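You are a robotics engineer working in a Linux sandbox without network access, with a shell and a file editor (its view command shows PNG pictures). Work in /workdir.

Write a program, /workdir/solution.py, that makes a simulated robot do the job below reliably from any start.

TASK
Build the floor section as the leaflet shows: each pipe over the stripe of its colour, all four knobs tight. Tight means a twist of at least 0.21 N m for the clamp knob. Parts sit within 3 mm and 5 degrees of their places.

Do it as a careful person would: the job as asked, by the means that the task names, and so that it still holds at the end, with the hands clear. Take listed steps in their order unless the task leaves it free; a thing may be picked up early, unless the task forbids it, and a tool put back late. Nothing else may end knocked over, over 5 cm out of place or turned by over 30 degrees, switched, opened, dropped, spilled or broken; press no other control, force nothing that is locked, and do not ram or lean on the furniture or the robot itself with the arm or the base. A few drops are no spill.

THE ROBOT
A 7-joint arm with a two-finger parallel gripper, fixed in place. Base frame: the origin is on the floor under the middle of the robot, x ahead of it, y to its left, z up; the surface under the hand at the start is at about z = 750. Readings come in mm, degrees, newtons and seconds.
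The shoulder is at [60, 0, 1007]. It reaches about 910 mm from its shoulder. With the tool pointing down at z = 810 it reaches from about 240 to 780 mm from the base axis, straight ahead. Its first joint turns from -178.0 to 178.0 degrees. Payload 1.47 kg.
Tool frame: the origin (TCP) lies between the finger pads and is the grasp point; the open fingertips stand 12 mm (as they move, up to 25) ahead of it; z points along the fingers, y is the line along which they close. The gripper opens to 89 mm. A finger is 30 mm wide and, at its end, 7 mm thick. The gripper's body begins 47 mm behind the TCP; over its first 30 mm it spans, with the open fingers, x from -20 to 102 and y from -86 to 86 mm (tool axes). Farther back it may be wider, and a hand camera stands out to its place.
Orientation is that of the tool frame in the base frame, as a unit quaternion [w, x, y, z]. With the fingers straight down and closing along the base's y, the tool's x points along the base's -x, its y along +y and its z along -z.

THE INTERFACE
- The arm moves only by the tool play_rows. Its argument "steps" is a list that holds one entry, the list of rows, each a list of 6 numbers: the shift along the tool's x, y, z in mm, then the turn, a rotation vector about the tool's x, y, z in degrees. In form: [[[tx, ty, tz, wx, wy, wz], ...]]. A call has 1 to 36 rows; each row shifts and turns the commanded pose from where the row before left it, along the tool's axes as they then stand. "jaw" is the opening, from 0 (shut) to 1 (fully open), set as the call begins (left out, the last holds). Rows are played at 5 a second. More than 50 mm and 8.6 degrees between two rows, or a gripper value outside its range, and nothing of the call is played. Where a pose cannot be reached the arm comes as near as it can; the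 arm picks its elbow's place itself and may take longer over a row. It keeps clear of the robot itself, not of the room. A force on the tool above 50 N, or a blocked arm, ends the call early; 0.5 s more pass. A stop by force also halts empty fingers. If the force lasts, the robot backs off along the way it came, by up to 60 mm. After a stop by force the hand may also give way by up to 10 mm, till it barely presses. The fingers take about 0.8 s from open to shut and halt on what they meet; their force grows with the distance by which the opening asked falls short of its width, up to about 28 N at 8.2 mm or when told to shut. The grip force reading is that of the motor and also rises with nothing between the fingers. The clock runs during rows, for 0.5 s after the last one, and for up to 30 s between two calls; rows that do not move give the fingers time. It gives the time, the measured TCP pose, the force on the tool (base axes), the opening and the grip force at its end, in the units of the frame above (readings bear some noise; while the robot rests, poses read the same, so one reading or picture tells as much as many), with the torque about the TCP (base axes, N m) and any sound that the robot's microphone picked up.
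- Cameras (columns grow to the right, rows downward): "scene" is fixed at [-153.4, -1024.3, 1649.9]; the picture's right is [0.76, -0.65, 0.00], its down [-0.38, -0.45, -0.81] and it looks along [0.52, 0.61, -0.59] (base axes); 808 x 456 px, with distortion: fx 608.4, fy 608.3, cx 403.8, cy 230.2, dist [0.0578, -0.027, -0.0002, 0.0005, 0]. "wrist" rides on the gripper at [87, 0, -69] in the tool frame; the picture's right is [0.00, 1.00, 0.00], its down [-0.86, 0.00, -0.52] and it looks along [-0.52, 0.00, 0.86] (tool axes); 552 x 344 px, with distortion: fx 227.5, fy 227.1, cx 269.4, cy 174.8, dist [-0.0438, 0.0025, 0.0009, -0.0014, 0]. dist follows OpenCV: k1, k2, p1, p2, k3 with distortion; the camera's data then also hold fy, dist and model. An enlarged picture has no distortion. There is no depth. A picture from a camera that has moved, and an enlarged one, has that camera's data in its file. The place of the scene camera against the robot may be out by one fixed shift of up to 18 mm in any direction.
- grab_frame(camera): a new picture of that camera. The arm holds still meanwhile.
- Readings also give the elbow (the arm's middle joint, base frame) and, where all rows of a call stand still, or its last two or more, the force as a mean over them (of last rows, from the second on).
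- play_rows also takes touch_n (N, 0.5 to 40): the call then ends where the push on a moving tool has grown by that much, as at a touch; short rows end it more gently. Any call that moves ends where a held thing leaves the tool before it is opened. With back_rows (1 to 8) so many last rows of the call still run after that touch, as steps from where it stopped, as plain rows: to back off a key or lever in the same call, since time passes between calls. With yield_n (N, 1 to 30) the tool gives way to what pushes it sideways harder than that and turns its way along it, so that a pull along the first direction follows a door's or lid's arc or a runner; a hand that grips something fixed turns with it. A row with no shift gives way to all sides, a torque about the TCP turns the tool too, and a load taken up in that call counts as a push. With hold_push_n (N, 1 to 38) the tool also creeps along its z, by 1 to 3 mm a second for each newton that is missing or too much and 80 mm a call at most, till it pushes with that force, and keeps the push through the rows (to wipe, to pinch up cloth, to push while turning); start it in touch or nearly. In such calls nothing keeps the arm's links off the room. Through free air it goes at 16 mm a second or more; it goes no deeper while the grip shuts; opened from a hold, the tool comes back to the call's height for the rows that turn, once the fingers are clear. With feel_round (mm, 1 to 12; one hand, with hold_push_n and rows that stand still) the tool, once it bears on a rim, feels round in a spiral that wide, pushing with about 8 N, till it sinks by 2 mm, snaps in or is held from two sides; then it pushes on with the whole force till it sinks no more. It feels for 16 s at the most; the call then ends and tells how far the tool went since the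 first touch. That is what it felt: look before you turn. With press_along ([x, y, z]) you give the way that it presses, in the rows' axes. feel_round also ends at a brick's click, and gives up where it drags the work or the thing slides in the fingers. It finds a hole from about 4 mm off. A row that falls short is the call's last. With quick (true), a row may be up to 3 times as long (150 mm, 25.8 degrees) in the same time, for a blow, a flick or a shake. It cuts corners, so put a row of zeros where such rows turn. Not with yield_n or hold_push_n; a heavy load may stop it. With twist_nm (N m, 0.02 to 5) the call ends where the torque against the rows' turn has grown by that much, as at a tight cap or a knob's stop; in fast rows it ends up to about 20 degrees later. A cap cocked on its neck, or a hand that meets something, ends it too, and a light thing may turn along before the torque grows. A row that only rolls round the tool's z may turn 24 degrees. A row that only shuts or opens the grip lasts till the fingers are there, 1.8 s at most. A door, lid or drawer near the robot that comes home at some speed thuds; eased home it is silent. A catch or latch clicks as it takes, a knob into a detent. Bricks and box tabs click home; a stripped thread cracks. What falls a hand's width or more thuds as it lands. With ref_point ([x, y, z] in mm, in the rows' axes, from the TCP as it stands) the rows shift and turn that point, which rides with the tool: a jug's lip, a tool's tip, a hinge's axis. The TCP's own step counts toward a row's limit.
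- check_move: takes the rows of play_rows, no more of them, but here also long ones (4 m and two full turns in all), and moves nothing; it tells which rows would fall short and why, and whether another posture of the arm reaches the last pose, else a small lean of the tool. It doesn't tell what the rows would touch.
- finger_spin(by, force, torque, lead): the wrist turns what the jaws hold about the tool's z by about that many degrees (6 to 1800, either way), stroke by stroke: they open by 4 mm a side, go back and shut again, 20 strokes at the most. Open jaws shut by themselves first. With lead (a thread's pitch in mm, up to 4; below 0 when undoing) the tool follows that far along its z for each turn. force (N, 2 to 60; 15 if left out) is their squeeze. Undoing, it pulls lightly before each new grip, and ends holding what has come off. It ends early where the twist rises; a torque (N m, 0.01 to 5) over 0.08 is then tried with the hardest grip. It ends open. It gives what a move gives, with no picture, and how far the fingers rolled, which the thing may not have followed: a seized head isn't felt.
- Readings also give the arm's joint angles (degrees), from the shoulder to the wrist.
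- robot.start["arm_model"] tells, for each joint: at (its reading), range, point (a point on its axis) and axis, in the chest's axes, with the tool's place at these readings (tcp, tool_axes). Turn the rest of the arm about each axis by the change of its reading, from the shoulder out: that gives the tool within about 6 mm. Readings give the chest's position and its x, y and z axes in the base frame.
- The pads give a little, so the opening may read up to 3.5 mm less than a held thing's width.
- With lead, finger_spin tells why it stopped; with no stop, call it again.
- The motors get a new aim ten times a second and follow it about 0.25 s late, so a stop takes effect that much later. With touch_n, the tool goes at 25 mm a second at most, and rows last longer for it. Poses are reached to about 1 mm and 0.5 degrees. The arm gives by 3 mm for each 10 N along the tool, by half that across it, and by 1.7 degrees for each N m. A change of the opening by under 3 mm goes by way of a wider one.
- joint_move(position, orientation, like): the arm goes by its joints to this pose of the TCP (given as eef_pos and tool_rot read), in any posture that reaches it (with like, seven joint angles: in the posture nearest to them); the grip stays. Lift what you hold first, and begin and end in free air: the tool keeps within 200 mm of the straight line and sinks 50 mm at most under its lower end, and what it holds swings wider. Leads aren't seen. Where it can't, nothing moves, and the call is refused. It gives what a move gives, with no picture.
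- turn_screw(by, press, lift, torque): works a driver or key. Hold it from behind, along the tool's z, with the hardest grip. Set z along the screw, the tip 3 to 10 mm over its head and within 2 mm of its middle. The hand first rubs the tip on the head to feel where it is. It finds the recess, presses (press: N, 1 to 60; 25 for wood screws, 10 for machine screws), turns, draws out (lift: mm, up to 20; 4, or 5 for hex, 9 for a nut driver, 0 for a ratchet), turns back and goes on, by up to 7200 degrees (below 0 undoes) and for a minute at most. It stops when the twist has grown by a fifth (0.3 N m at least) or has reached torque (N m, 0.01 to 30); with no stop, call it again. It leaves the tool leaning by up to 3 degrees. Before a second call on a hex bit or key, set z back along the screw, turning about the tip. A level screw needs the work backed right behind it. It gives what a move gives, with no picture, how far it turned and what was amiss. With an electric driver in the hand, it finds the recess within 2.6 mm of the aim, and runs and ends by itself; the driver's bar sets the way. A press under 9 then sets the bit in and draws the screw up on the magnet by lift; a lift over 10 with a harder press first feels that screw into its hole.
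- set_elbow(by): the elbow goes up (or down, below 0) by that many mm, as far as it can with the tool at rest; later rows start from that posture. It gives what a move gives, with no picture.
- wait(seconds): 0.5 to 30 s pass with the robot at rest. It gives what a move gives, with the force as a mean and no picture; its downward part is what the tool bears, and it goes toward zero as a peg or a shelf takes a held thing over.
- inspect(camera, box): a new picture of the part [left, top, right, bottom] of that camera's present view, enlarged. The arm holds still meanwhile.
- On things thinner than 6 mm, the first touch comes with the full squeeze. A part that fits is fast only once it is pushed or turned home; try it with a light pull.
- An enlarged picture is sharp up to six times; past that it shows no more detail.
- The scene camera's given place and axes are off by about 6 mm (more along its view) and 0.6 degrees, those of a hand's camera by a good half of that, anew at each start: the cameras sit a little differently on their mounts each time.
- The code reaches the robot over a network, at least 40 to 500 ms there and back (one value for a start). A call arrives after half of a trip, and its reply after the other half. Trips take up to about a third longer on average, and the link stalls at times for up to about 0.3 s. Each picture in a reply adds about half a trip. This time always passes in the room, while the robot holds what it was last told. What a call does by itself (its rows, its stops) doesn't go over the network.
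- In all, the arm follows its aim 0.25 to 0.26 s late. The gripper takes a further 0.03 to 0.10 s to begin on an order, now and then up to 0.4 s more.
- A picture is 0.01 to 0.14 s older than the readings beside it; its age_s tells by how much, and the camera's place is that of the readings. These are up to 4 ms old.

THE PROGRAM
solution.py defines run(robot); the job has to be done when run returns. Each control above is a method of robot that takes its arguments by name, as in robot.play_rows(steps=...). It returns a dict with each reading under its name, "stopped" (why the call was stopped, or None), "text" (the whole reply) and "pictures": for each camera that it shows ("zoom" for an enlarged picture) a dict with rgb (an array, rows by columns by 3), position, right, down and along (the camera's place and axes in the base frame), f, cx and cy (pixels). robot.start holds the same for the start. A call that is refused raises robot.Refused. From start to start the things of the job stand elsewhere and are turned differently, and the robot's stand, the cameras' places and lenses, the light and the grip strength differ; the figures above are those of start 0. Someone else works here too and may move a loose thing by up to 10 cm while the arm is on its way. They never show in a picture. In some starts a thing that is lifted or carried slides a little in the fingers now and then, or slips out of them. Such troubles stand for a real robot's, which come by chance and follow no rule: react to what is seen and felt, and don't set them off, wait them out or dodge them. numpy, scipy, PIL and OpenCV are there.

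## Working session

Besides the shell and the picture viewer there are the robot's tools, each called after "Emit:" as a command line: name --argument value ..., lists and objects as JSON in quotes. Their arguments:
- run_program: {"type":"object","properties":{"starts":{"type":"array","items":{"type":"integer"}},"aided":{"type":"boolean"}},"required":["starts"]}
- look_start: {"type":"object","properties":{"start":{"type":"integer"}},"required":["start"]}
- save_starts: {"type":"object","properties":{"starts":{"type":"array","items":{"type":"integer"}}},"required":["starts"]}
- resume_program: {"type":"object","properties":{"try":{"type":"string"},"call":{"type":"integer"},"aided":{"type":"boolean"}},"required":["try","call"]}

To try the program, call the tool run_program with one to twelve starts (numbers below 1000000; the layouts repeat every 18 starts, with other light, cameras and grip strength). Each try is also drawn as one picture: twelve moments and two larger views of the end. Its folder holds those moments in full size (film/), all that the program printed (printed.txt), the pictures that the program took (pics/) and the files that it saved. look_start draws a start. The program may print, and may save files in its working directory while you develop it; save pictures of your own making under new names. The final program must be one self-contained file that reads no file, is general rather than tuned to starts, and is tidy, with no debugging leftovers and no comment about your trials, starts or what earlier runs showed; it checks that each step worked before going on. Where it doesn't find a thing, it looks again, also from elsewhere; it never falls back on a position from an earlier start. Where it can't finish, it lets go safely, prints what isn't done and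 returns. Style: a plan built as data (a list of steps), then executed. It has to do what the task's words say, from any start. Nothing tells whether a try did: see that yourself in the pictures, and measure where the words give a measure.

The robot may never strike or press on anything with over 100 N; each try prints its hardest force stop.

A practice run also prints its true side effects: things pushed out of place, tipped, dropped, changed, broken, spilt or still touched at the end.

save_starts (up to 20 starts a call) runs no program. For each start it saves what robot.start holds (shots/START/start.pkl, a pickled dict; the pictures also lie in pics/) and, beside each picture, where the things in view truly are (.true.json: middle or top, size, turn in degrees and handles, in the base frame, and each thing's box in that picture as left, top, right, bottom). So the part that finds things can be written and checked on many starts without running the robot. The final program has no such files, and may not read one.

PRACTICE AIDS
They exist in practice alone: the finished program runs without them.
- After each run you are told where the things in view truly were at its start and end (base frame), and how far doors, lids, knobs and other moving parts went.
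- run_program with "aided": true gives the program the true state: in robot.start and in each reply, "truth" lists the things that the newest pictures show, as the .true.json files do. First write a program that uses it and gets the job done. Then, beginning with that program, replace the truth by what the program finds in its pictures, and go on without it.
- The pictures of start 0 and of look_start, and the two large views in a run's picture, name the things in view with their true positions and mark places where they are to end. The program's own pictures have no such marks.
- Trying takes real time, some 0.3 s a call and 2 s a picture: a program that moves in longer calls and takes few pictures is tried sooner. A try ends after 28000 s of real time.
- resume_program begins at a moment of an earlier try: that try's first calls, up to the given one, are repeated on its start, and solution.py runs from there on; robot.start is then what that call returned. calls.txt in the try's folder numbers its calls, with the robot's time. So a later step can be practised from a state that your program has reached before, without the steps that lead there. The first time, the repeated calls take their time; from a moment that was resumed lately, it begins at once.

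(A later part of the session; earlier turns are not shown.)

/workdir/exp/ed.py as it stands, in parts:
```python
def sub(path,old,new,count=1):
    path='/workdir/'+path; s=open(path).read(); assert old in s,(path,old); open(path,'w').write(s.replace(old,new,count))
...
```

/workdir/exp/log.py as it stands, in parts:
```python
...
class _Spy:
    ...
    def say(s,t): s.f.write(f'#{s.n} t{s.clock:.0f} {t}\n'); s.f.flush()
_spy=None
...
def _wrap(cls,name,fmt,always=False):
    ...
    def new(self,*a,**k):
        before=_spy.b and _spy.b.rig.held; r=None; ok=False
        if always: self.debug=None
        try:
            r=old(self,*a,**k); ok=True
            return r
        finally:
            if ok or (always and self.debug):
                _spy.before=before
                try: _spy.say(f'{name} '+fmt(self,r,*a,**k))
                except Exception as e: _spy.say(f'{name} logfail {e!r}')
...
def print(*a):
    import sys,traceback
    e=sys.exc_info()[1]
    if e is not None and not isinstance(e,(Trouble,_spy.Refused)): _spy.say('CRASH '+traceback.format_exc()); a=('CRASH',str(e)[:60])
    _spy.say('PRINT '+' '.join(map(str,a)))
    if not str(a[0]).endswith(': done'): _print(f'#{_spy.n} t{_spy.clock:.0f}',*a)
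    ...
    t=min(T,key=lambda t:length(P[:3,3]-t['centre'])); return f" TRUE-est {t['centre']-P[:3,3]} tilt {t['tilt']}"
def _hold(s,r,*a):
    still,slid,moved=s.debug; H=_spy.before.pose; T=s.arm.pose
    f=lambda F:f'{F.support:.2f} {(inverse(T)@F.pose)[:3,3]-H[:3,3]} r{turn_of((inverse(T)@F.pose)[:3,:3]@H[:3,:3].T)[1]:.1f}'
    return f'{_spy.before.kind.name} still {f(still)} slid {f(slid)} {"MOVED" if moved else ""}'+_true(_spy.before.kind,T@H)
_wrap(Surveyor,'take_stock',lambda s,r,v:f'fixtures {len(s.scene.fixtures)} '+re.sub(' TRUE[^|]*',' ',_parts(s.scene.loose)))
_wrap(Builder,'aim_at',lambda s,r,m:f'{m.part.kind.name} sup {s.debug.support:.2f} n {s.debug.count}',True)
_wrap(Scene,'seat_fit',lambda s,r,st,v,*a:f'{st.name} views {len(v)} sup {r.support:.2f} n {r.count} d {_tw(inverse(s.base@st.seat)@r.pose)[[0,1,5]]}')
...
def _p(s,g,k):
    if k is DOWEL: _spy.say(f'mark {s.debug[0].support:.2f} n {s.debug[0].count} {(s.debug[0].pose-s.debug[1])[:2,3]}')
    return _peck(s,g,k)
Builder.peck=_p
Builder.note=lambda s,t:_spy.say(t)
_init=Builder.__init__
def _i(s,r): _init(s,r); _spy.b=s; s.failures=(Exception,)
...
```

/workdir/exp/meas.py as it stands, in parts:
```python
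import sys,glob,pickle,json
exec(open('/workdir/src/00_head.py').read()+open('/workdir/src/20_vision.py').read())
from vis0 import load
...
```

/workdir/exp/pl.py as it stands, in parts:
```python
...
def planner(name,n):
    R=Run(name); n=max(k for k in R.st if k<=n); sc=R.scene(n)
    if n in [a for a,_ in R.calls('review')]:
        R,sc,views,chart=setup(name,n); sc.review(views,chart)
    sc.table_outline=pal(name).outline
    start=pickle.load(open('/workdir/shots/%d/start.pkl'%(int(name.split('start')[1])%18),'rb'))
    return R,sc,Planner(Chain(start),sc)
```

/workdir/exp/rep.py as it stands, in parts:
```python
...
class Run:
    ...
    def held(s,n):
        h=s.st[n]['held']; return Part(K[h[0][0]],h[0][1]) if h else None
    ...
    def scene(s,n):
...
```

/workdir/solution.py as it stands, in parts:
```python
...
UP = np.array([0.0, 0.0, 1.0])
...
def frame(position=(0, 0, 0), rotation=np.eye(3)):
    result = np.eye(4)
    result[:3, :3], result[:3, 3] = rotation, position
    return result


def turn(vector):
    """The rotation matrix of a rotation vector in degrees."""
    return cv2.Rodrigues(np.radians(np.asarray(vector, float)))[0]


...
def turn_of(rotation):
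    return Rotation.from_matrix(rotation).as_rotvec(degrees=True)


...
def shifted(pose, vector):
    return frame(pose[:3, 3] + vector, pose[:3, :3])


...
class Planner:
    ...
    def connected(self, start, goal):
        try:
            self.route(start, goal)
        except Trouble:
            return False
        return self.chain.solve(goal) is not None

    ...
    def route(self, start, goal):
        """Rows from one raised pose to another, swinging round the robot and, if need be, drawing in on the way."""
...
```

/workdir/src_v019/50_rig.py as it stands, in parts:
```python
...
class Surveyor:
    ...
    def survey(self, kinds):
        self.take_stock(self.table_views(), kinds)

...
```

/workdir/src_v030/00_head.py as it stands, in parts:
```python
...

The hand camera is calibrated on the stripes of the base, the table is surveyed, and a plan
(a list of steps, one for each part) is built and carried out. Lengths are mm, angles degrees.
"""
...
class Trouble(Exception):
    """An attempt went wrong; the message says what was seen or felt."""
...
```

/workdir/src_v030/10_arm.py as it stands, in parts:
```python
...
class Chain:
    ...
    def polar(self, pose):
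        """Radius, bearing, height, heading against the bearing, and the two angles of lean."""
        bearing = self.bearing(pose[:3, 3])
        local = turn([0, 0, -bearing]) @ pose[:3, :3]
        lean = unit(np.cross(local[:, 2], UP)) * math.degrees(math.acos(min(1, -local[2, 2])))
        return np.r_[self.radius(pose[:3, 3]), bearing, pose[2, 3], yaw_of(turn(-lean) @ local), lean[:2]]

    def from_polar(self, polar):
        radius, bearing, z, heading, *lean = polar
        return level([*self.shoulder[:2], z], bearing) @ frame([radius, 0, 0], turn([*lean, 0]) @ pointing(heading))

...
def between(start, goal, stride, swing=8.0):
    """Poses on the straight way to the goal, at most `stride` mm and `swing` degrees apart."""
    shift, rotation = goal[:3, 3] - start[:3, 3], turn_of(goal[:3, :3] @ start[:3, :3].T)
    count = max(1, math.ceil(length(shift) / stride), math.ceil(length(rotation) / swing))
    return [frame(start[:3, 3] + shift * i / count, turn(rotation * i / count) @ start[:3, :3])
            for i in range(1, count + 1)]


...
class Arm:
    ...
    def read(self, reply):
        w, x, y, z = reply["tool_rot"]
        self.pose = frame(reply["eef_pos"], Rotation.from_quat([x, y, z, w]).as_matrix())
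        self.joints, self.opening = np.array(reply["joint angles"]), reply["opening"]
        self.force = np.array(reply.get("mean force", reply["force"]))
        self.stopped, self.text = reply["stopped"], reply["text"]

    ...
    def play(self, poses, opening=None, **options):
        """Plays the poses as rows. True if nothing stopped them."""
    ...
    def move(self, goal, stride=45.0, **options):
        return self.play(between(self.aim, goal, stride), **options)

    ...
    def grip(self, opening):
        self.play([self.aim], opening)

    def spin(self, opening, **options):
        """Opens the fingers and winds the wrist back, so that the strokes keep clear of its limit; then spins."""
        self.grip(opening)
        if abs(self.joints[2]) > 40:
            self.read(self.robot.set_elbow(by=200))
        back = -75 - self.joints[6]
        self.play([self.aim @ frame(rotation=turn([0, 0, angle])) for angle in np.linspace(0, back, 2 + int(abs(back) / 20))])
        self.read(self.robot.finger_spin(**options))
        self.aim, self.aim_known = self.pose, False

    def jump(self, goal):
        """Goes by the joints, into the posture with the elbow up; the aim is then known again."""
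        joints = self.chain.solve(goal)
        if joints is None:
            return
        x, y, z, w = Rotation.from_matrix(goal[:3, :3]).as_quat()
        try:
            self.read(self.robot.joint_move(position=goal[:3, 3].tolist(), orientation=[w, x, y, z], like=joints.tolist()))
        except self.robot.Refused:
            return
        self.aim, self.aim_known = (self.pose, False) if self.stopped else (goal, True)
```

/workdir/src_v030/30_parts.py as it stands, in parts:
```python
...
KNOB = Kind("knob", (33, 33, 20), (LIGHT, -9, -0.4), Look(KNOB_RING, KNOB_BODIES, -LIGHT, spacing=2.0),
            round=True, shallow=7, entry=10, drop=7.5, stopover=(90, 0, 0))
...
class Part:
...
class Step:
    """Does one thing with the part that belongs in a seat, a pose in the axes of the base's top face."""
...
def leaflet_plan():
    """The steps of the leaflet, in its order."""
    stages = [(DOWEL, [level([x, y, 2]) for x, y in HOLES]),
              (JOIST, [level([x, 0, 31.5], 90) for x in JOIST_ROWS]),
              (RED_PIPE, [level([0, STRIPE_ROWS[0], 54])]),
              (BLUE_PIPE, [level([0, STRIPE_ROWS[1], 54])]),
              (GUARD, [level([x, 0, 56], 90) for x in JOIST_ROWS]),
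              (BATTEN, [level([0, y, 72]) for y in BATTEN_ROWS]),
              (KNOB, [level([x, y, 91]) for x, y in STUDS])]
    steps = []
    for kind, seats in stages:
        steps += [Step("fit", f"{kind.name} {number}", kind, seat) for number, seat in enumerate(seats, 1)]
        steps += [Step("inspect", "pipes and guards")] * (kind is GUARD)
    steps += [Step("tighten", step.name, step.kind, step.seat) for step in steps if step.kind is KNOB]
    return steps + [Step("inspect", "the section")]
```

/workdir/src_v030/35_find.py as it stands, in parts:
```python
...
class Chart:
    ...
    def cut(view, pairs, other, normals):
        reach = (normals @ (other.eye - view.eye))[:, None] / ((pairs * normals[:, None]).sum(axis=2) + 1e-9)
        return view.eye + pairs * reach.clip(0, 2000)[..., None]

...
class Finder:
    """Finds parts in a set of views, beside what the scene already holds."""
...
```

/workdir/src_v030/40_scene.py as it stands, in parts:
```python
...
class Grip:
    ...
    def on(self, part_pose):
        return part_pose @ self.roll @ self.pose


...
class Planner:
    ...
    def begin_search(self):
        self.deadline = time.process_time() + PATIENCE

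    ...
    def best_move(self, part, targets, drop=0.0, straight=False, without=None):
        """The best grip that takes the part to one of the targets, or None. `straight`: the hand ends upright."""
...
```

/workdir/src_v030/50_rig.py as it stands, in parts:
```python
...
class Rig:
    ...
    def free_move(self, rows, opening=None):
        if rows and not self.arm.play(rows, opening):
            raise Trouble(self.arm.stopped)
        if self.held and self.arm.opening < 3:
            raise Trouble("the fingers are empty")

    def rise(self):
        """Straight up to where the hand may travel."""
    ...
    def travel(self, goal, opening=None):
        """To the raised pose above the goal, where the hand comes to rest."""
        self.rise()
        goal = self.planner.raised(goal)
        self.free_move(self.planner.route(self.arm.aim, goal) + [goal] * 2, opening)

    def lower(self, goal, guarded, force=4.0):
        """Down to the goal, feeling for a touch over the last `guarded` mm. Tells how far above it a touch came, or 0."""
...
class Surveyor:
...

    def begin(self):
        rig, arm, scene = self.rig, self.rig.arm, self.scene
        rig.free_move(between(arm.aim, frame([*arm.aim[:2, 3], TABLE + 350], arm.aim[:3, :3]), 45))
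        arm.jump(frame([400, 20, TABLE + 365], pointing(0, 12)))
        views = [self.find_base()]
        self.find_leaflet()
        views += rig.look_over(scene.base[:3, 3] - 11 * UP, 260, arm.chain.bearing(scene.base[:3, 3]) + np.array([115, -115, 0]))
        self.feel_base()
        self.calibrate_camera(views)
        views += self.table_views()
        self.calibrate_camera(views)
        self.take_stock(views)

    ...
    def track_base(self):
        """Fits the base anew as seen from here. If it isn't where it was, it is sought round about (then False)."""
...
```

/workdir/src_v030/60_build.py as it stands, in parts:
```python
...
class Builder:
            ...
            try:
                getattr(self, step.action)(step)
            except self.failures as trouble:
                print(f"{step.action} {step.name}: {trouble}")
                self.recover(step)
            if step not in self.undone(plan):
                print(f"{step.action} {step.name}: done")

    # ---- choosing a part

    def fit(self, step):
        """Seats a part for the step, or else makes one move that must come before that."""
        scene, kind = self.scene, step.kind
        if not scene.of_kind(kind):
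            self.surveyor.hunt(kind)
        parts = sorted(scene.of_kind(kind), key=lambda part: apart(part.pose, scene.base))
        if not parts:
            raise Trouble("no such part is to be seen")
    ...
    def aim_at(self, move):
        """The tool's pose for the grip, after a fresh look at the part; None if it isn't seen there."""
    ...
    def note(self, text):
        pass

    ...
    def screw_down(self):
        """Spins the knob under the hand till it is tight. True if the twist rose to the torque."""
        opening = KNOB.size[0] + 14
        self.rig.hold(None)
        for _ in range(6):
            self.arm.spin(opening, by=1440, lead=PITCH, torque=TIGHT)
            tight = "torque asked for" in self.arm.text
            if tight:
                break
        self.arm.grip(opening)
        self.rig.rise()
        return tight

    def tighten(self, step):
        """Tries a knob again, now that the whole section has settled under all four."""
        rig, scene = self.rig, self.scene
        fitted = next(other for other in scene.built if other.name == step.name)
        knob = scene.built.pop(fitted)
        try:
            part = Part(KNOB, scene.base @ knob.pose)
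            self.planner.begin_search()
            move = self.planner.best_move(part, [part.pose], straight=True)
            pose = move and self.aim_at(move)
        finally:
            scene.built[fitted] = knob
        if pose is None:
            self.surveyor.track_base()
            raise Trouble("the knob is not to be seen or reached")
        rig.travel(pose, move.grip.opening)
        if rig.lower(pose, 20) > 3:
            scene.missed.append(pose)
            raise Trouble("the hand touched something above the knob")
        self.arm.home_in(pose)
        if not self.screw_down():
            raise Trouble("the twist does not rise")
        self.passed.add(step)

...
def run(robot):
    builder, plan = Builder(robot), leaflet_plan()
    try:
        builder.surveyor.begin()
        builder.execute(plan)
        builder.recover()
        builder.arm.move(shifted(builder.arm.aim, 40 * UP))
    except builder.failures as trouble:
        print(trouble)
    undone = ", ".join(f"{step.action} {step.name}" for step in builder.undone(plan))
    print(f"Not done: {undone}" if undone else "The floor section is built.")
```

```bash
cd /workdir; cat src/20_vision.py; grep -n "debug\|note(\|\.fit = \|\.fits = " src/*.py
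```

```text
# ----------------------------------------------------------------------------- seeing

# Tints: weights on log red, green and blue, by which a part stands out from what is behind it.
LIGHT = np.array([0.4, 0.4, 0.2])
PALE = np.array([1.0, 0.0, 0.0])
GREEN = np.array([0.0, 1.0, 0.0])
WOODY = np.array([1.0, 0.0, -1.0])
RUDDY = np.array([1.0, -1.0, 0.0]) * 1.5
BLUISH = -WOODY
ANY = np.zeros(3)  # any step in colour will do
GAMMA = 2.0
FAINT = 0.05  # the least step in tint that counts as an edge


def sample(image, spots):
    """The image at the spots (..., n, 2); NaN outside it."""
    grid = spots.reshape(-1, spots.shape[-2], 2).astype(np.float32)
    parts = [cv2.remap(image, grid[i:i + 30000], None, cv2.INTER_LINEAR, borderValue=(np.nan,) * 4)
             for i in range(0, len(grid), 30000)]
    return np.concatenate(parts).reshape(spots.shape[:-1] + image.shape[2:])


def camera_axes(picture):
    return Rotation.from_matrix(np.c_[picture["right"], picture["down"], picture["along"]]).as_matrix()


class View:
    """An undistorted picture, with the place of its camera."""

    def __init__(self, picture, mount_error):
        self.given = frame(picture["position"], camera_axes(picture))
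        self.focal, self.centre = picture["f"], np.array([picture["cx"], picture["cy"]])
        self.image = cv2.GaussianBlur((picture["rgb"].astype(np.float32) + 12) ** GAMMA, (0, 0), 0.6)
        self.correct(mount_error)

    def correct(self, mount_error):
        self.camera = self.given @ frame(mount_error[:3], turn(mount_error[3:]))
        self.eye = self.camera[:3, 3]

    def project(self, points):
        seen = (points - self.eye) @ self.camera[:3, :3]
        return seen[..., :2] / np.maximum(seen[..., 2:], 1.0) * self.focal + self.centre

    def rays(self, spots):
        flat = (np.asarray(spots, float) - self.centre) / self.focal
        return unit(np.concatenate([flat, np.ones_like(flat[..., :1])], axis=-1) @ self.camera[:3, :3].T)

    def ground(self, spots, z):
        """Where the rays through the spots meet the level z."""
        rays = self.rays(spots)
        return self.eye + rays * (z - self.eye[2]) / np.minimum(rays[..., 2:], -0.05)

    def tinted(self, tint):
        return np.log(self.image) @ (tint / GAMMA).astype(np.float32)

    def segments(self):
        """The two ends of each straight edge."""
        detector, found = cv2.createLineSegmentDetector(quant=1.2), [np.zeros((0, 2, 2))]
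        for tint in (LIGHT, WOODY):
            image = self.tinted(tint)
            ends = detector.detect(np.nan_to_num((image - np.nanmedian(image)) * 100 + 150).clip(0, 255).astype(np.uint8))[0]
            found += [] if ends is None else [ends.reshape(-1, 2, 2)]
        ends = np.concatenate(found)
        return ends[np.linalg.norm(ends[:, 1] - ends[:, 0], axis=1) > 13]

    def scale(self, point):
        """Pixels for each mm at that point."""
        return self.focal / max((point - self.eye) @ self.camera[:3, 2], 1.0)

    def colour(self, points):
        """The log colour at the points."""
        return np.log(sample(self.image, self.project(np.atleast_2d(points)))) / GAMMA

    def brightness(self):
        return np.nanpercentile(self.tinted(LIGHT)[::4, ::4], 70)

    def shows(self, point):
        return bool(np.isfinite(self.colour(point)).all())

    def blank(self, points):
        """Ignores what lies behind the convex body with these corners."""
        mask = np.zeros(self.image.shape[:2], np.uint8)
        cv2.fillConvexPoly(mask, cv2.convexHull(np.round(self.project(points)).astype(np.int32)), 1)
        self.image[mask > 0] = np.nan


@dataclass
class Line:
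    """A path on a face of a part, which is the stronger in `tint` on the path's left.

    Where the side face beyond the path is in view, it is the stronger in `crease`.
    """
    path: np.ndarray
    tint: np.ndarray = field(default_factory=LIGHT.copy)
    crease: np.ndarray = field(default_factory=LIGHT.copy)
    normal: np.ndarray = field(default_factory=UP.copy)

    def placed(self, pose):
        return Line(apply(pose, self.path), self.tint, self.crease, pose[:3, :3] @ self.normal)

    def marks(self, spacing):
        for a, b in zip(self.path, self.path[1:]):
            count = max(1, round(length(b - a) / spacing))
            for share in (np.arange(count) + 0.5) / count:
                yield a + (b - a) * share, unit(b - a), self.normal, self.tint, self.crease


class Look:
    """How a thing shows in pictures: lines, and the silhouette of convex bodies. With `either`, any step counts."""

    def __init__(self, lines=(), bodies=(), tint=LIGHT, either=False, spacing=4.0):
        self.lines, self.bodies, self.tint, self.either, self.spacing = list(lines), bodies, tint, either, spacing
        self.marks = np.reshape([mark for line in lines for mark in line.marks(spacing)], (-1, 5, 3)).transpose(1, 0, 2)
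        self.outward = np.cross(self.marks[1], self.marks[2])

    def anywhere(self):
        """The same look, for a part in front of things of any colour."""
        look = copy.copy(self)
        look.either = True
        return look

    def edges(self, view, pose):
        """Edge points in the part's axes, their outward normals in the picture, and their tints."""
        points, ways, faces, tints, creases = self.marks
        toward = unit(apply(inverse(pose), view.eye) - points)
        facing = (toward * faces).sum(axis=1)
        tints = np.where(((toward * self.outward).sum(axis=1) > 0.12 * facing)[:, None], creases, tints)
        along = unit(view.project(apply(pose, points + ways)) - view.project(apply(pose, points)))
        found = [(points[facing > 0.2], (along[:, ::-1] * [-1, 1])[facing > 0.2], tints[facing > 0.2])]
        outlines = [self.outline(view, pose, body) for body in self.bodies]
        for points, normals, spots in outlines:
            free = np.ones(len(points), bool)
            for _, other_normals, other_spots in outlines:
                if other_spots is not spots:
                    free &= (spots @ other_normals.T - (other_spots * other_normals).sum(axis=1)).max(axis=1) > 0.5
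            found.append((points[free], normals[free], np.tile(self.tint, (free.sum(), 1))))
        return [np.concatenate(column) for column in zip(*found)]

    def outline(self, view, pose, body):
        """Points round the silhouette of a convex body, with their normals and their spots in the picture."""
        spots = view.project(apply(pose, body))
        order = cv2.convexHull(spots.astype(np.float32), returnPoints=False).ravel()
        sides = np.roll(spots[order], -1, axis=0) - spots[order]
        lengths = np.linalg.norm(sides, axis=1) / view.scale(pose[:3, 3])
        count = int(np.clip(lengths.sum() / self.spacing, 24, 160))
        reach = np.r_[0, np.cumsum(np.minimum(lengths, 0.14 * lengths.sum()))]  # so that the ends of a long thing count too
        at = np.interp((np.arange(count) + 0.5) / count * reach[-1], reach, np.arange(len(reach)))
        side, share = at.astype(int), (at % 1)[:, None]
        points = body[order[side]] * (1 - share) + body[np.roll(order, -1)[side]] * share
        return points, unit(sides[side])[:, ::-1] * [1, -1], view.project(apply(pose, points))

    def visible(self, view, pose, screens):
        points, normals, tints = self.edges(view, pose)
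        keep = ~hidden(view.eye, apply(pose, points), screens)
        return points[keep], normals[keep], tints[keep]

    def contrast(self, view, spots, normals, tints, width, profile=False):
        """The relative step in tint across each edge; along a profile, one brightness serves for all."""
        inner, outer = sample(view.image, spots - normals * width), sample(view.image, spots + normals * width)
        mean = (inner + outer) / 2
        step = (inner - outer) / (mean.mean(axis=0) if profile else mean) / GAMMA
        if self.either or not tints.any(axis=-1).all():
            size = np.sqrt((step ** 2).mean(axis=-1))
            return size if self.either else np.where(tints.any(axis=-1), (step * tints).sum(axis=-1), size)
        return (step * tints).sum(axis=-1)


def nudged(pose, twist, axes=np.eye(3), pivot=None):
    """The pose shifted along the given axes, and turned about the pivot or else about its own middle."""
    pivot = pose[:3, 3] if pivot is None else pivot
    return frame(pivot + axes @ twist[:3], turn(axes @ twist[3:])) @ shifted(pose, -pivot)


def sweep(views, look, pose, twists, width, axes=np.eye(3), screens=()):
    """How well the edges of the part fit at each of the twists of the pose, `width` mm being forgiven."""
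    rotations = turns(twists[:, 3:] @ axes.T) @ pose[:3, :3]
    places = pose[:3, 3] + twists[:, :3] @ axes.T
    total, count = np.zeros(len(twists)), np.zeros(len(twists))
    for view in views:
        points, normals, tints = look.visible(view, pose, screens)
        if len(points):
            spots = view.project(points @ rotations.transpose(0, 2, 1) + places[:, None])
            step = look.contrast(view, spots, normals, tints, max(1.2, width * view.scale(pose[:3, 3])))
            total += np.nansum(step / (np.abs(step) + 3 * FAINT), axis=1)
            count += np.isfinite(step).sum(axis=1)
    return total / np.maximum(count, max(0.6 * count.max(), 1))


def lattice(spans, steps):
    """All twists within the spans, so many steps apart."""
    ranges = [np.arange(-round(span / step), round(span / step) + 1) * step for span, step in zip(spans, steps)]
    return np.stack(np.meshgrid(*ranges, indexing="ij"), axis=-1).reshape(-1, 6).astype(float)


def trace(view, look, pose, reach, screens=()):
    """Finds the part's edges within `reach` mm of where they are expected.

    Gives the points, their normals, the spots found and whether each edge was there at all.
    """
    points, normals, tints = look.visible(view, pose, screens)
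    if not len(points):
        return points, normals, normals, np.zeros(0, bool)
    scale = view.scale(pose[:3, 3])
    reach, width = max(reach * scale, 2.0), max(1.0, 0.35 * scale)
    offsets = np.linspace(-reach, reach, 2 * min(math.ceil(2 * reach), 30) + 1)
    spots = view.project(apply(pose, points))
    step = look.contrast(view, spots + normals * offsets[:, None, None], normals, tints, width, True).T
    seen = np.isfinite(step).all(axis=1)
    step = np.nan_to_num(step)
    best = (step * (1 - 0.4 * (offsets / reach) ** 2)).argmax(axis=1)
    height = step[np.arange(len(step)), best]
    weight = np.maximum(step - 0.7 * height[:, None], 0) * (np.abs(offsets - offsets[best, None]) <= width + 0.6)
    offset = weight @ offsets / np.maximum(weight.sum(axis=1), 1e-9)
    sharp = (height > FAINT) & (np.minimum(step[:, 0], step[:, -1]) < 0.7 * height)
    sharp &= (best > 0) & (best < len(offsets) - 1)
    return points[seen], normals[seen], (spots + normals * offset[:, None])[seen], sharp[seen]


def misfit(view, pose, traced):
    points, normals, spots, sharp = traced
    return ((view.project(apply(pose, points)) - spots) * normals).sum(axis=1)[sharp]


@dataclass
class Fit:
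    pose: np.ndarray
    support: float  # the share of the edges in view that were found in their places
    count: int      # how many edge points were in view
    fill: float = 0.0  # how far the colours within those edges bear it out, from -1 to 1

    def merit(self):
        return (self.support - 0.5) * self.count

    def score(self):
        return (self.support + self.fill / 2) * self.count / (self.count + 4)

    def rank(self):
        """The score, with a bonus for lying flat."""
        return self.score() + 0.1 * (np.abs(self.pose[2, :3]).max() > 0.99999)


def settle(views, look, pose, freedom, reach=2.0, axes=np.eye(3), screens=(), pivot=None):
    """Fits the pose to the edges. `freedom` tells how far it is free along and about each axis."""
    if not views:
        return Fit(pose, 0.0, 0)
    freedom = np.asarray(freedom, float)
    free = np.flatnonzero(freedom)
    basis, first, amounts = np.diag(freedom)[:, free], pose, np.zeros(len(free))
    scales = [view.scale(pose[:3, 3]) for view in views]
    slack = [max(0.35, 0.6 / scale) * scale for scale in scales]

    def errors(trial, traces):
        moved = nudged(first, basis @ trial, axes, pivot)
        return np.concatenate([misfit(view, moved, traced) / give for view, traced, give in zip(views, traces, slack)])

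    for near in (reach, (reach + 1) / 2, 1.0):
        traces = [trace(view, look, pose, near, screens) for view in views]
        for _ in range(4):
            now = errors(amounts, traces)
            slope = np.stack([(errors(amounts + 0.01 * e, traces) - now) / 0.01 for e in np.eye(len(free))], axis=1)
            weighted = slope.T / (1 + (now / near) ** 2) ** 2
            amounts -= np.linalg.solve(weighted @ slope + 4 * np.eye(len(free)), weighted @ now + 4 * amounts)
        pose = nudged(first, basis @ amounts, axes, pivot)
    count = sum(len(traced[0]) for traced in traces)
    return Fit(pose, float((np.abs(errors(amounts, traces)) < 1.8).sum() / max(count, 1)), count)


def locate(views, look, pose, spans, steps, axes=np.eye(3), screens=(), freedom=None):
    """Searches round the pose, then fits the best place."""
    twists = lattice(spans, steps)
    width = max(step for span, step in zip(spans[:3], steps) if span) * 0.7
    scores = [sweep(views, look, pose, some, width, axes, screens) for some in np.array_split(twists, len(twists) // 4000 + 1)]
    best = twists[np.concatenate(scores).argmax()]
    return settle(views, look, nudged(pose, best, axes), spans if freedom is None else freedom,
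                  max(1.5, 1.5 * width), axes, screens)

src/35_find.py:348:                    parts[-1].fit = fit
src/35_find.py:360:        self.fits = fits
src/35_find.py:369:        self.fit = best
src/60_build.py:114:        self.note(f"pressed {arm.force}")
src/60_build.py:116:        self.note(f"dragged {arm.force} {arm.stopped}")
src/60_build.py:141:        self.debug = fit
src/60_build.py:185:        self.debug = (fits[0], fit, fit is not fits[0])
src/60_build.py:279:                self.debug = (hole, seat)
src/60_build.py:308:            self.note(f"peck {offset} gap {gap:.1f} end {end - goal[2, 3]:.1f}")
src/60_build.py:320:        self.note(f"pull {arm.force[2]:.1f} rose {arm.pose[2, 3] - resting[2, 3]:.1f}")
src/60_build.py:329:            self.note(f"centre {miss:.1f}")
src/60_build.py:341:        self.note(f"proud {proud:.1f}")
src/60_build.py:366:    def note(self, text):
```

```bash
cd /workdir; python3 - <<'E'
exec(open('/workdir/exp/ed.py').read())
import re
cut('src/10_arm.py','    def spin(self','    def jump(','''    def wind(self, angle):
        """Rolls the tool about its z till the last joint reads that angle."""
        roll = angle - self.joints[6]
        self.play([self.aim @ frame(rotation=turn([0, 0, part])) for part in np.linspace(0, roll, 2 + int(abs(roll) / 20))])

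    def spin(self, opening, **options):
        """Opens the fingers and winds the wrist back, so that the strokes keep clear of its limit; then spins."""
        self.grip(opening)
        if abs(self.joints[2]) > 40:
            self.read(self.robot.set_elbow(by=200))
        self.wind(-75)
        self.read(self.robot.finger_spin(**options))
        self.aim, self.aim_known = self.pose, False

''')
sub('src/60_build.py','''        self.arm.grip(opening)
        self.rig.rise()
        return tight
''','''        self.arm.grip(opening)
        self.arm.move(shifted(self.arm.aim, 25 * UP), 8)
        self.arm.wind(0)
        self.rig.rise()
        return tight
''')
sub('src/50_rig.py','''        self.free_move(self.planner.route(self.arm.aim, goal) + [goal] * 2, opening)
''','''        try:
            rows = self.planner.route(self.arm.aim, goal)
        except Trouble:
            self.retreat(goal)
            rows = self.planner.route(self.arm.aim, goal)
        self.free_move(rows + [goal] * 2, opening)

    def retreat(self, goal):
        """Up and in toward the robot, where the arm takes its plain posture anew, if a way leads from there to the goal."""
        arm, chain = self.arm, self.arm.chain
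        bearing, _, heading = chain.polar(arm.aim)[1:4]
        drawn_in, plain = (chain.from_polar([400, bearing, self.scene.floor + 350, way, 0, 0]) for way in (heading, 0))
        if self.planner.connected(plain, goal):
            self.free_move(between(arm.aim, drawn_in, 45))
            arm.jump(plain)
''')
for f in ('src/35_find.py','src/60_build.py'):
    t=open(f).read()
    t=t.replace('''    def note(self, text):
        pass

''','')
    t=re.sub(r'(?m)^ *(self\.note\(|self\.debug = |parts\[-1\]\.fit = fit|self\.fits = fits|self\.fit = best).*\n','',t)
    open(f,'w').write(t)
t=open('exp/log.py').read()
t=t.replace("        if always: self.debug=None\n","").replace("if ok or (always and self.debug):","if ok or always:")
t=re.sub(r"def _hold\(s,r,\*a\):\n.*\n.*\n.*\n","""def _hold(s,r,*a):
    H=_spy.before.pose; N=s.rig.held.pose; return f'{_spy.before.kind.name} best {max(f.support for f in _fits[-11:]):.2f} first {_fits[-11].support:.2f} {N[:3,3]-H[:3,3]} r{turn_of(N[:3,:3]@H[:3,:3].T)[1]:.1f}'
_fits=collections.deque(); _fits=[]; _settle=settle
def settle(*a,**k):
    f=_settle(*a,**k); _fits.append(f); del _fits[:-20]; return f
""",t)
t=t.replace("sup {s.debug.support:.2f} n {s.debug.count}',True)","sup {_fits[-1].support:.2f} n {_fits[-1].count}')")
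t=t.replace("f'mark {s.debug[0].support:.2f} n {s.debug[0].count} {(s.debug[0].pose-s.debug[1])[:2,3]}'","f'mark {_fits[-1].support:.2f} n {_fits[-1].count}'")
t=t.replace("Builder.note=lambda s,t:_spy.say(t)\n","""_judged=Finder.judged
_wrap(Rig,'retreat',lambda s,r,g:f'{s.arm.joints}',True)
_wrap(Builder,'screw_down',lambda s,r:f'{r} {s.arm.joints}')
_wrap(Builder,'catch_thread',lambda s,r:f'{r}')
""")
open('exp/log.py','w').write(t)
E
sh exp/build.sh; cat > exp/lint.py <<'E'
import ast,re,collections,sys
src=open('/workdir/solution.py').read(); tree=ast.parse(src)
words=collections.Counter(re.findall(r'[A-Za-z_]\w*',src))
names=set()
for n in ast.walk(tree):
    if isinstance(n,(ast.FunctionDef,ast.ClassDef)): names.add(n.name)
    if isinstance(n,ast.alias): names.add((n.asname or n.name).split('.')[0])
    if isinstance(n,ast.Name) and isinstance(n.ctx,ast.Store): names.add(n.id)
    if isinstance(n,ast.Attribute) and isinstance(n.ctx,ast.Store): names.add(n.attr)
print('once:',[n for n in names if words[n]==1])
for f in ast.walk(tree):
    if isinstance(f,ast.FunctionDef):
        st={n.id for n in ast.walk(f) if isinstance(n,ast.Name) and isinstance(n.ctx,ast.Store)}|{a.arg for a in f.args.args}
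        ld={n.id for n in ast.walk(f) if isinstance(n,ast.Name) and isinstance(n.ctx,ast.Load)}
        u=st-ld-{'_','self'}
        if u: print(f.name,u)
attrs={n.attr for n in ast.walk(tree) if isinstance(n,ast.Attribute) and isinstance(n.ctx,ast.Store)}-{n.attr for n in ast.walk(tree) if isinstance(n,ast.Attribute) and isinstance(n.ctx,ast.Load)}
print('attrs never read',attrs)
import builtins
defined=names|set(dir(builtins))|{a.arg for n in ast.walk(tree) if isinstance(n,ast.arguments) for a in n.args+n.kwonlyargs+[x for x in (n.vararg,n.kwarg) if x]}|{n.name for n in ast.walk(tree) if isinstance(n,ast.ExceptHandler)}
print('undefined',{n.id for n in ast.walk(tree) if isinstance(n,ast.Name)}-defined)
L=src.split('\n'); print(len(L),'lines; longest',max(map(len,L)),'over 130:',sum(len(l)>130 for l in L),'over 120:',sum(len(l)>120 for l in L))
E
python3 exp/lint.py; grep -n "_hold\|_fits" exp/log.py | head
```

```text
once: ['run']
attrs never read set()
undefined set()
2574 lines; longest 144 over 130: 21 over 120: 80
60:def _hold(s,r,*a):
61:    H=_spy.before.pose; N=s.rig.held.pose; return f'{_spy.before.kind.name} best {max(f.support for f in _fits[-11:]):.2f} first {_fits[-11].support:.2f} {N[:3,3]-H[:3,3]} r{turn_of(N[:3,:3]@H[:3,:3].T)[1]:.1f}'
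62:_fits=collections.deque(); _fits=[]; _settle=settle
64:    f=_settle(*a,**k); _fits.append(f); del _fits[:-20]; return f
66:_wrap(Builder,'aim_at',lambda s,r,m:f'{m.part.kind.name} sup {_fits[-1].support:.2f} n {_fits[-1].count}')
74:_wrap(Builder,'check_hold',_hold,True)
78:    if k is DOWEL: _spy.say(f'mark {_fits[-1].support:.2f} n {_fits[-1].count}')
```

```bash
cd /workdir; python3 - <<'E'
exec(open('/workdir/exp/ed.py').read())
cut('src/60_build.py','        try:\n            part = Part(KNOB, scene.base @ knob.pose)','        rig.travel(pose, move.grip.opening)\n        if rig.lower(pose, 20)','''        try:
            part = Part(KNOB, scene.base @ knob.pose)
            self.planner.begin_search()
            move = self.planner.best_move(part, [part.pose], straight=True)
            pose = move and self.aim_at(move)
        finally:
            scene.built[fitted] = knob
        if pose is None:  # its stud still tells where it is
            if not self.surveyor.track_base() or move is None:
                raise Trouble("the knob is not to be seen or reached")
            pose = move.grip.on(scene.base @ knob.pose)
''')
sub('src/60_build.py','''    # ---- choosing a part
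''','''    def survey(self, step):
        self.surveyor.begin()
        self.passed.add(step)

    # ---- choosing a part
''')
sub('src/60_build.py','        builder.surveyor.begin()\n','')
sub('src/30_parts.py','''    """The steps of the leaflet, in its order."""''','''    """A survey, the steps of the leaflet in its order, and the checks."""''')
sub('src/30_parts.py','    steps = []\n','    steps = [Step("survey", "the table")]\n')
sub('src/50_rig.py','''    def begin(self):
        rig, arm, scene = self.rig, self.rig.arm, self.scene
''','''    def begin(self):
        """Takes stock of everything from scratch; a repeat looks at the base from other sides."""
        rig, arm, scene = self.rig, self.rig.arm, self.scene
        sides = np.array([115, -115, 0]) * (1 if scene.base is None else 0.8) + 10 * (scene.base is not None)
        scene.loose, scene.fixtures = [], []
''')
sub('src/50_rig.py','arm.chain.bearing(scene.base[:3, 3]) + np.array([115, -115, 0]))','arm.chain.bearing(scene.base[:3, 3]) + sides)')
sub('src/50_rig.py','sides = np.array([115, -115, 0]) * (1 if scene.base is None else 0.8) + 10 * (scene.base is not None)','sides = np.array([115, -115, 0] if scene.base is None else [130, 60, -130, -60, 0])')
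sub('src/00_head.py','''The hand camera is calibrated on the stripes of the base, the table is surveyed, and a plan
(a list of steps, one for each part) is built and carried out. Lengths are mm, angles degrees.''','''The plan is a list of steps (leaflet_plan), which Builder carries out: it calibrates the hand
camera on the base and surveys the table, seats and checks each part, and tightens the knobs.
Lengths are mm, angles degrees.''')
E
sed -n '/def begin/,/def find_base/p' src/50_rig.py; sed -n '/def tighten/,/def inspect/p' src/60_build.py; grep -n "PLAN" exp/rep.py | head -3; sh exp/build.sh; python3 exp/lint.py; sh exp/build.sh exp/log.py; rm -rf src_v031; cp -r src src_v031
```

```text
    def begin(self):
        """Takes stock of everything from scratch; a repeat looks at the base from other sides."""
        rig, arm, scene = self.rig, self.rig.arm, self.scene
        sides = np.array([115, -115, 0] if scene.base is None else [130, 60, -130, -60, 0])
        scene.loose, scene.fixtures = [], []
        rig.free_move(between(arm.aim, frame([*arm.aim[:2, 3], TABLE + 350], arm.aim[:3, :3]), 45))
        arm.jump(frame([400, 20, TABLE + 365], pointing(0, 12)))
        views = [self.find_base()]
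        self.find_leaflet()
        views += rig.look_over(scene.base[:3, 3] - 11 * UP, 260, arm.chain.bearing(scene.base[:3, 3]) + sides)
        self.feel_base()
        self.calibrate_camera(views)
        views += self.table_views()
        self.calibrate_camera(views)
        self.take_stock(views)

    def find_base(self):
    def tighten(self, step):
        """Tries a knob again, now that the whole section has settled under all four."""
        rig, scene = self.rig, self.scene
        fitted = next(other for other in scene.built if other.name == step.name)
        knob = scene.built.pop(fitted)
        try:
            part = Part(KNOB, scene.base @ knob.pose)
            self.planner.begin_search()
            move = self.planner.best_move(part, [part.pose], straight=True)
            pose = move and self.aim_at(move)
        finally:
            scene.built[fitted] = knob
        if pose is None:  # its stud still tells where it is
            if not self.surveyor.track_base() or move is None:
                raise Trouble("the knob is not to be seen or reached")
            pose = move.grip.on(scene.base @ knob.pose)
        rig.travel(pose, move.grip.opening)
        if rig.lower(pose, 20) > 3:
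            scene.missed.append(pose)
            raise Trouble("the hand touched something above the knob")
        self.arm.home_in(pose)
        if not self.screw_down():
            raise Trouble("the twist does not rise")
        self.passed.add(step)

    def inspect(self, step):
6:K={k.name:k for k in KIT}; PLAN=leaflet_plan()
27:        sc.loose=[Part(K[k],p) for k,p in S['loose'] if k in K]; sc.built={st:Part(K[k],p) for k,p in S['built'] for st in [min((x for x in PLAN if x.kind is K[k] and x.action=='fit'),key=lambda x:apart(x.seat,p))]}
once: ['run']
attrs never read set()
undefined set()
2582 lines; longest 144 over 130: 21 over 120: 79
```

```bash
cd /workdir && ls && wc -l src/*.py solution.py && cat exp/build.sh && cat exp/log.py && python3 exp/lint.py; python3 -c "import ast;ast.parse(open('/workdir/solution.py').read())"
```

```text
__pycache__
data
exp
pics
runs
shots
solution.py
src
src_v017
src_v019
src_v021
src_v021b
src_v023
src_v024
src_v026
src_v029
src_v030
src_v031
start0
   169 src/00_head.py
   185 src/10_arm.py
   278 src/20_vision.py
   216 src/30_parts.py
   131 src/33_colour.py
   367 src/35_find.py
   491 src/40_scene.py
   305 src/50_rig.py
   439 src/60_build.py
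  2674 solution.py
  5255 total
cd /workdir; cat src/*.py "$@" > solution.py; python3 -m py_compile solution.py

# ---- development logging
import re, time as _time, pickle as _pickle
np.set_printoptions(suppress=True,linewidth=200,precision=1)
_STD=('clock','eef_pos','tool_rot','force','moment','opening','grasp_force','joint angles','elbow','chest position','chest axes',"joints allow a turn about the tool's z of",'mean force')
class _Spy:
    def __init__(s,robot): s.r=robot; s.start=robot.start; s.Refused=robot.Refused; s.n=0; s.pic=0; s.clock=0; s.truth=None; s.f=open('log.txt','w'); s.b=None; s.state={}
    def __getattr__(s,name):
        def call(**k):
            s.n+=1
            try: r=getattr(s.r,name)(**k)
            except s.Refused as e:
                s.say(f'REFUSED {name} {e}'); raise
            s.clock=r.get('clock',s.clock)
            if name=='inspect':
                s.pic+=1; s.truth=r.get('truth'); b=s.b; sc=b.scene
                P=lambda ps:[(p.kind.name,p.pose.copy()) for p in ps]
                s.state[s.n]=dict(eef=b.arm.pose[:3,3].copy(),op=b.arm.opening,mount=b.rig.mount,err=b.rig.mount_error,base=None if sc.base is None else sc.base.copy(),floor=sc.floor,colour=sc.table_colour,
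                    leaflet=[(x.pose,x.half) for x in sc.leaflet],loose=P(sc.loose),built=P(sc.built.values()),fixtures=[(x.pose,x.half) for x in sc.fixtures],taken=[(x.pose,x.half) for x in sc.taken],missed=list(sc.missed),outline=sc.table_outline,held=P([b.rig.held] if b.rig.held else []),truth=s.truth)
                _pickle.dump(s.state,open('state.pkl','wb'))
            else:
                extra=[l.replace("the force on the tool changed by as much as was asked; the commanded pose now lies on the row's line, as far along as the tool got",'TOUCH') for l in r['text'].split('\n') if l.split(':')[0] not in _STD and 'stops so far' not in l and not l.startswith('truth')]
                o={a:b for a,b in k.items() if a not in('steps','position','orientation','like')}
                s.f.write(f"   #{s.n} t{s.clock:.0f} {name} {len(k['steps'][0]) if 'steps' in k else ''} {o} {r['eef_pos']} F{r['force']} op{r['opening']} g{r['grasp_force']} {str(extra or '')[:400]}\n"); s.f.flush()
            return r
        return call
    def say(s,t): s.f.write(f'#{s.n} t{s.clock:.0f} {t}\n'); s.f.flush()
_spy=None
def _tw(T): return np.r_[T[:3,3],turn_of(T[:3,:3])]
def _wrap(cls,name,fmt,always=False):
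    old=getattr(cls,name)
    def new(self,*a,**k):
        before=_spy.b and _spy.b.rig.held; r=None; ok=False
        try:
            r=old(self,*a,**k); ok=True
            return r
        finally:
            if ok or always:
                _spy.before=before
                try: _spy.say(f'{name} '+fmt(self,r,*a,**k))
                except Exception as e: _spy.say(f'{name} logfail {e!r}')
    setattr(cls,name,new)
_print=print
def print(*a):
    import sys,traceback
    e=sys.exc_info()[1]
    if e is not None and not isinstance(e,(Trouble,_spy.Refused)): _spy.say('CRASH '+traceback.format_exc()); a=('CRASH',str(e)[:60])
    _spy.say('PRINT '+' '.join(map(str,a)))
    if not str(a[0]).endswith(': done'): _print(f'#{_spy.n} t{_spy.clock:.0f}',*a)
def _parts(ps): return ' | '.join(f'{p.kind.name} {p.pose[:3,3]} y{yaw_of(p.pose):.0f} t{math.degrees(math.acos(np.clip(p.pose[2,2],-1,1))):.0f} {p.fit.support if hasattr(p,"fit") else -1:.2f}'+_true(p.kind,p.pose) for p in ps)
_rev=Scene.review
def _review(s,views,chart,*a):
    before=list(s.loose); built=set(s.built); t=_time.process_time(); _rev(s,views,chart,*a)
    _spy.say(f'review {len(views)} views at {np.add(chart.low,chart.high)/2} r{(chart.high[0]-chart.low[0])/2:.0f} {_time.process_time()-t:.0f}s GONE {[(p.kind.name,p.pose[:3,3].round().tolist()) for p in before if p not in s.loose]} UNBUILT {[x.name for x in built-set(s.built)]} NEW {_parts([p for p in s.loose if p not in before])} MISSING {[k.name for k in KIT if s.missing(k)]}')
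Scene.review=_review
def _true(kind,P):
    T=[t for t in _spy.truth or [] if t['name'].endswith(kind.name)]
    if not T: return ''
    t=min(T,key=lambda t:length(P[:3,3]-t['centre'])); return f" TRUE-est {t['centre']-P[:3,3]} tilt {t['tilt']}"
def _hold(s,r,*a):
    H=_spy.before.pose; N=s.rig.held.pose; return f'{_spy.before.kind.name} best {max(f.support for f in _fits[-11:]):.2f} first {_fits[-11].support:.2f} {N[:3,3]-H[:3,3]} r{turn_of(N[:3,:3]@H[:3,:3].T)[1]:.1f}'
_fits=collections.deque(); _fits=[]; _settle=settle
def settle(*a,**k):
    f=_settle(*a,**k); _fits.append(f); del _fits[:-20]; return f
_wrap(Surveyor,'take_stock',lambda s,r,v:f'fixtures {len(s.scene.fixtures)} '+re.sub(' TRUE[^|]*',' ',_parts(s.scene.loose)))
_wrap(Builder,'aim_at',lambda s,r,m:f'{m.part.kind.name} sup {_fits[-1].support:.2f} n {_fits[-1].count}')
_wrap(Scene,'seat_fit',lambda s,r,st,v,*a:f'{st.name} views {len(v)} sup {r.support:.2f} n {r.count} d {_tw(inverse(s.base@st.seat)@r.pose)[[0,1,5]]}')
_sd=Builder.set_down
def _s2(s,spot): _spy.say(f'set_down at {_tw(spot)} tool {s.arm.chain.polar(spot@inverse(s.rig.held.pose))}'); _sd(s,spot)
Builder.set_down=_s2
_wrap(Surveyor,'calibrate_camera',lambda s,r,o:f'{s.rig.mount_error.round(2).tolist()} base {_tw(s.scene.base)}')
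_wrap(Surveyor,'track_base',lambda s,r,*a,**k:f'{r} {np.r_[s.scene.base[:2,3],yaw_of(s.scene.base)].round(2).tolist()}')
_wrap(Builder,'take',lambda s,r,m:f'{m.part.kind.name} at {_tw(m.part.pose)} cost {m.cost:.1f} held {_tw(s.rig.held.pose)}'+_true(m.part.kind,m.part.pose))
_wrap(Builder,'check_hold',_hold,True)
_wrap(Arm,'home_in',lambda s,r,g:f'{_tw(inverse(g)@s.pose).round(2).tolist()} aim {_tw(inverse(g)@s.aim)}')
_peck=Builder.peck
def _p(s,g,k):
    if k is DOWEL: _spy.say(f'mark {_fits[-1].support:.2f} n {_fits[-1].count}')
    return _peck(s,g,k)
Builder.peck=_p
_judged=Finder.judged
_wrap(Rig,'retreat',lambda s,r,g:f'{s.arm.joints}',True)
_wrap(Builder,'screw_down',lambda s,r:f'{r} {s.arm.joints}')
_wrap(Builder,'catch_thread',lambda s,r:f'{r}')
_init=Builder.__init__
def _i(s,r): _init(s,r); _spy.b=s; s.failures=(Exception,)
Builder.__init__=_i
_run=run
def run(robot):
    global _spy
    _spy=_Spy(robot); t=_time.process_time()
    _run(_spy)
    _print('calls',_spy.n,'pics',_spy.pic,'clock',_spy.clock,'cpu',round(_time.process_time()-t))
once: ['__getattr__', '_judged']
_hold {'r'}
attrs never read set()
undefined set()
2675 lines; longest 384 over 130: 33 over 120: 93
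```

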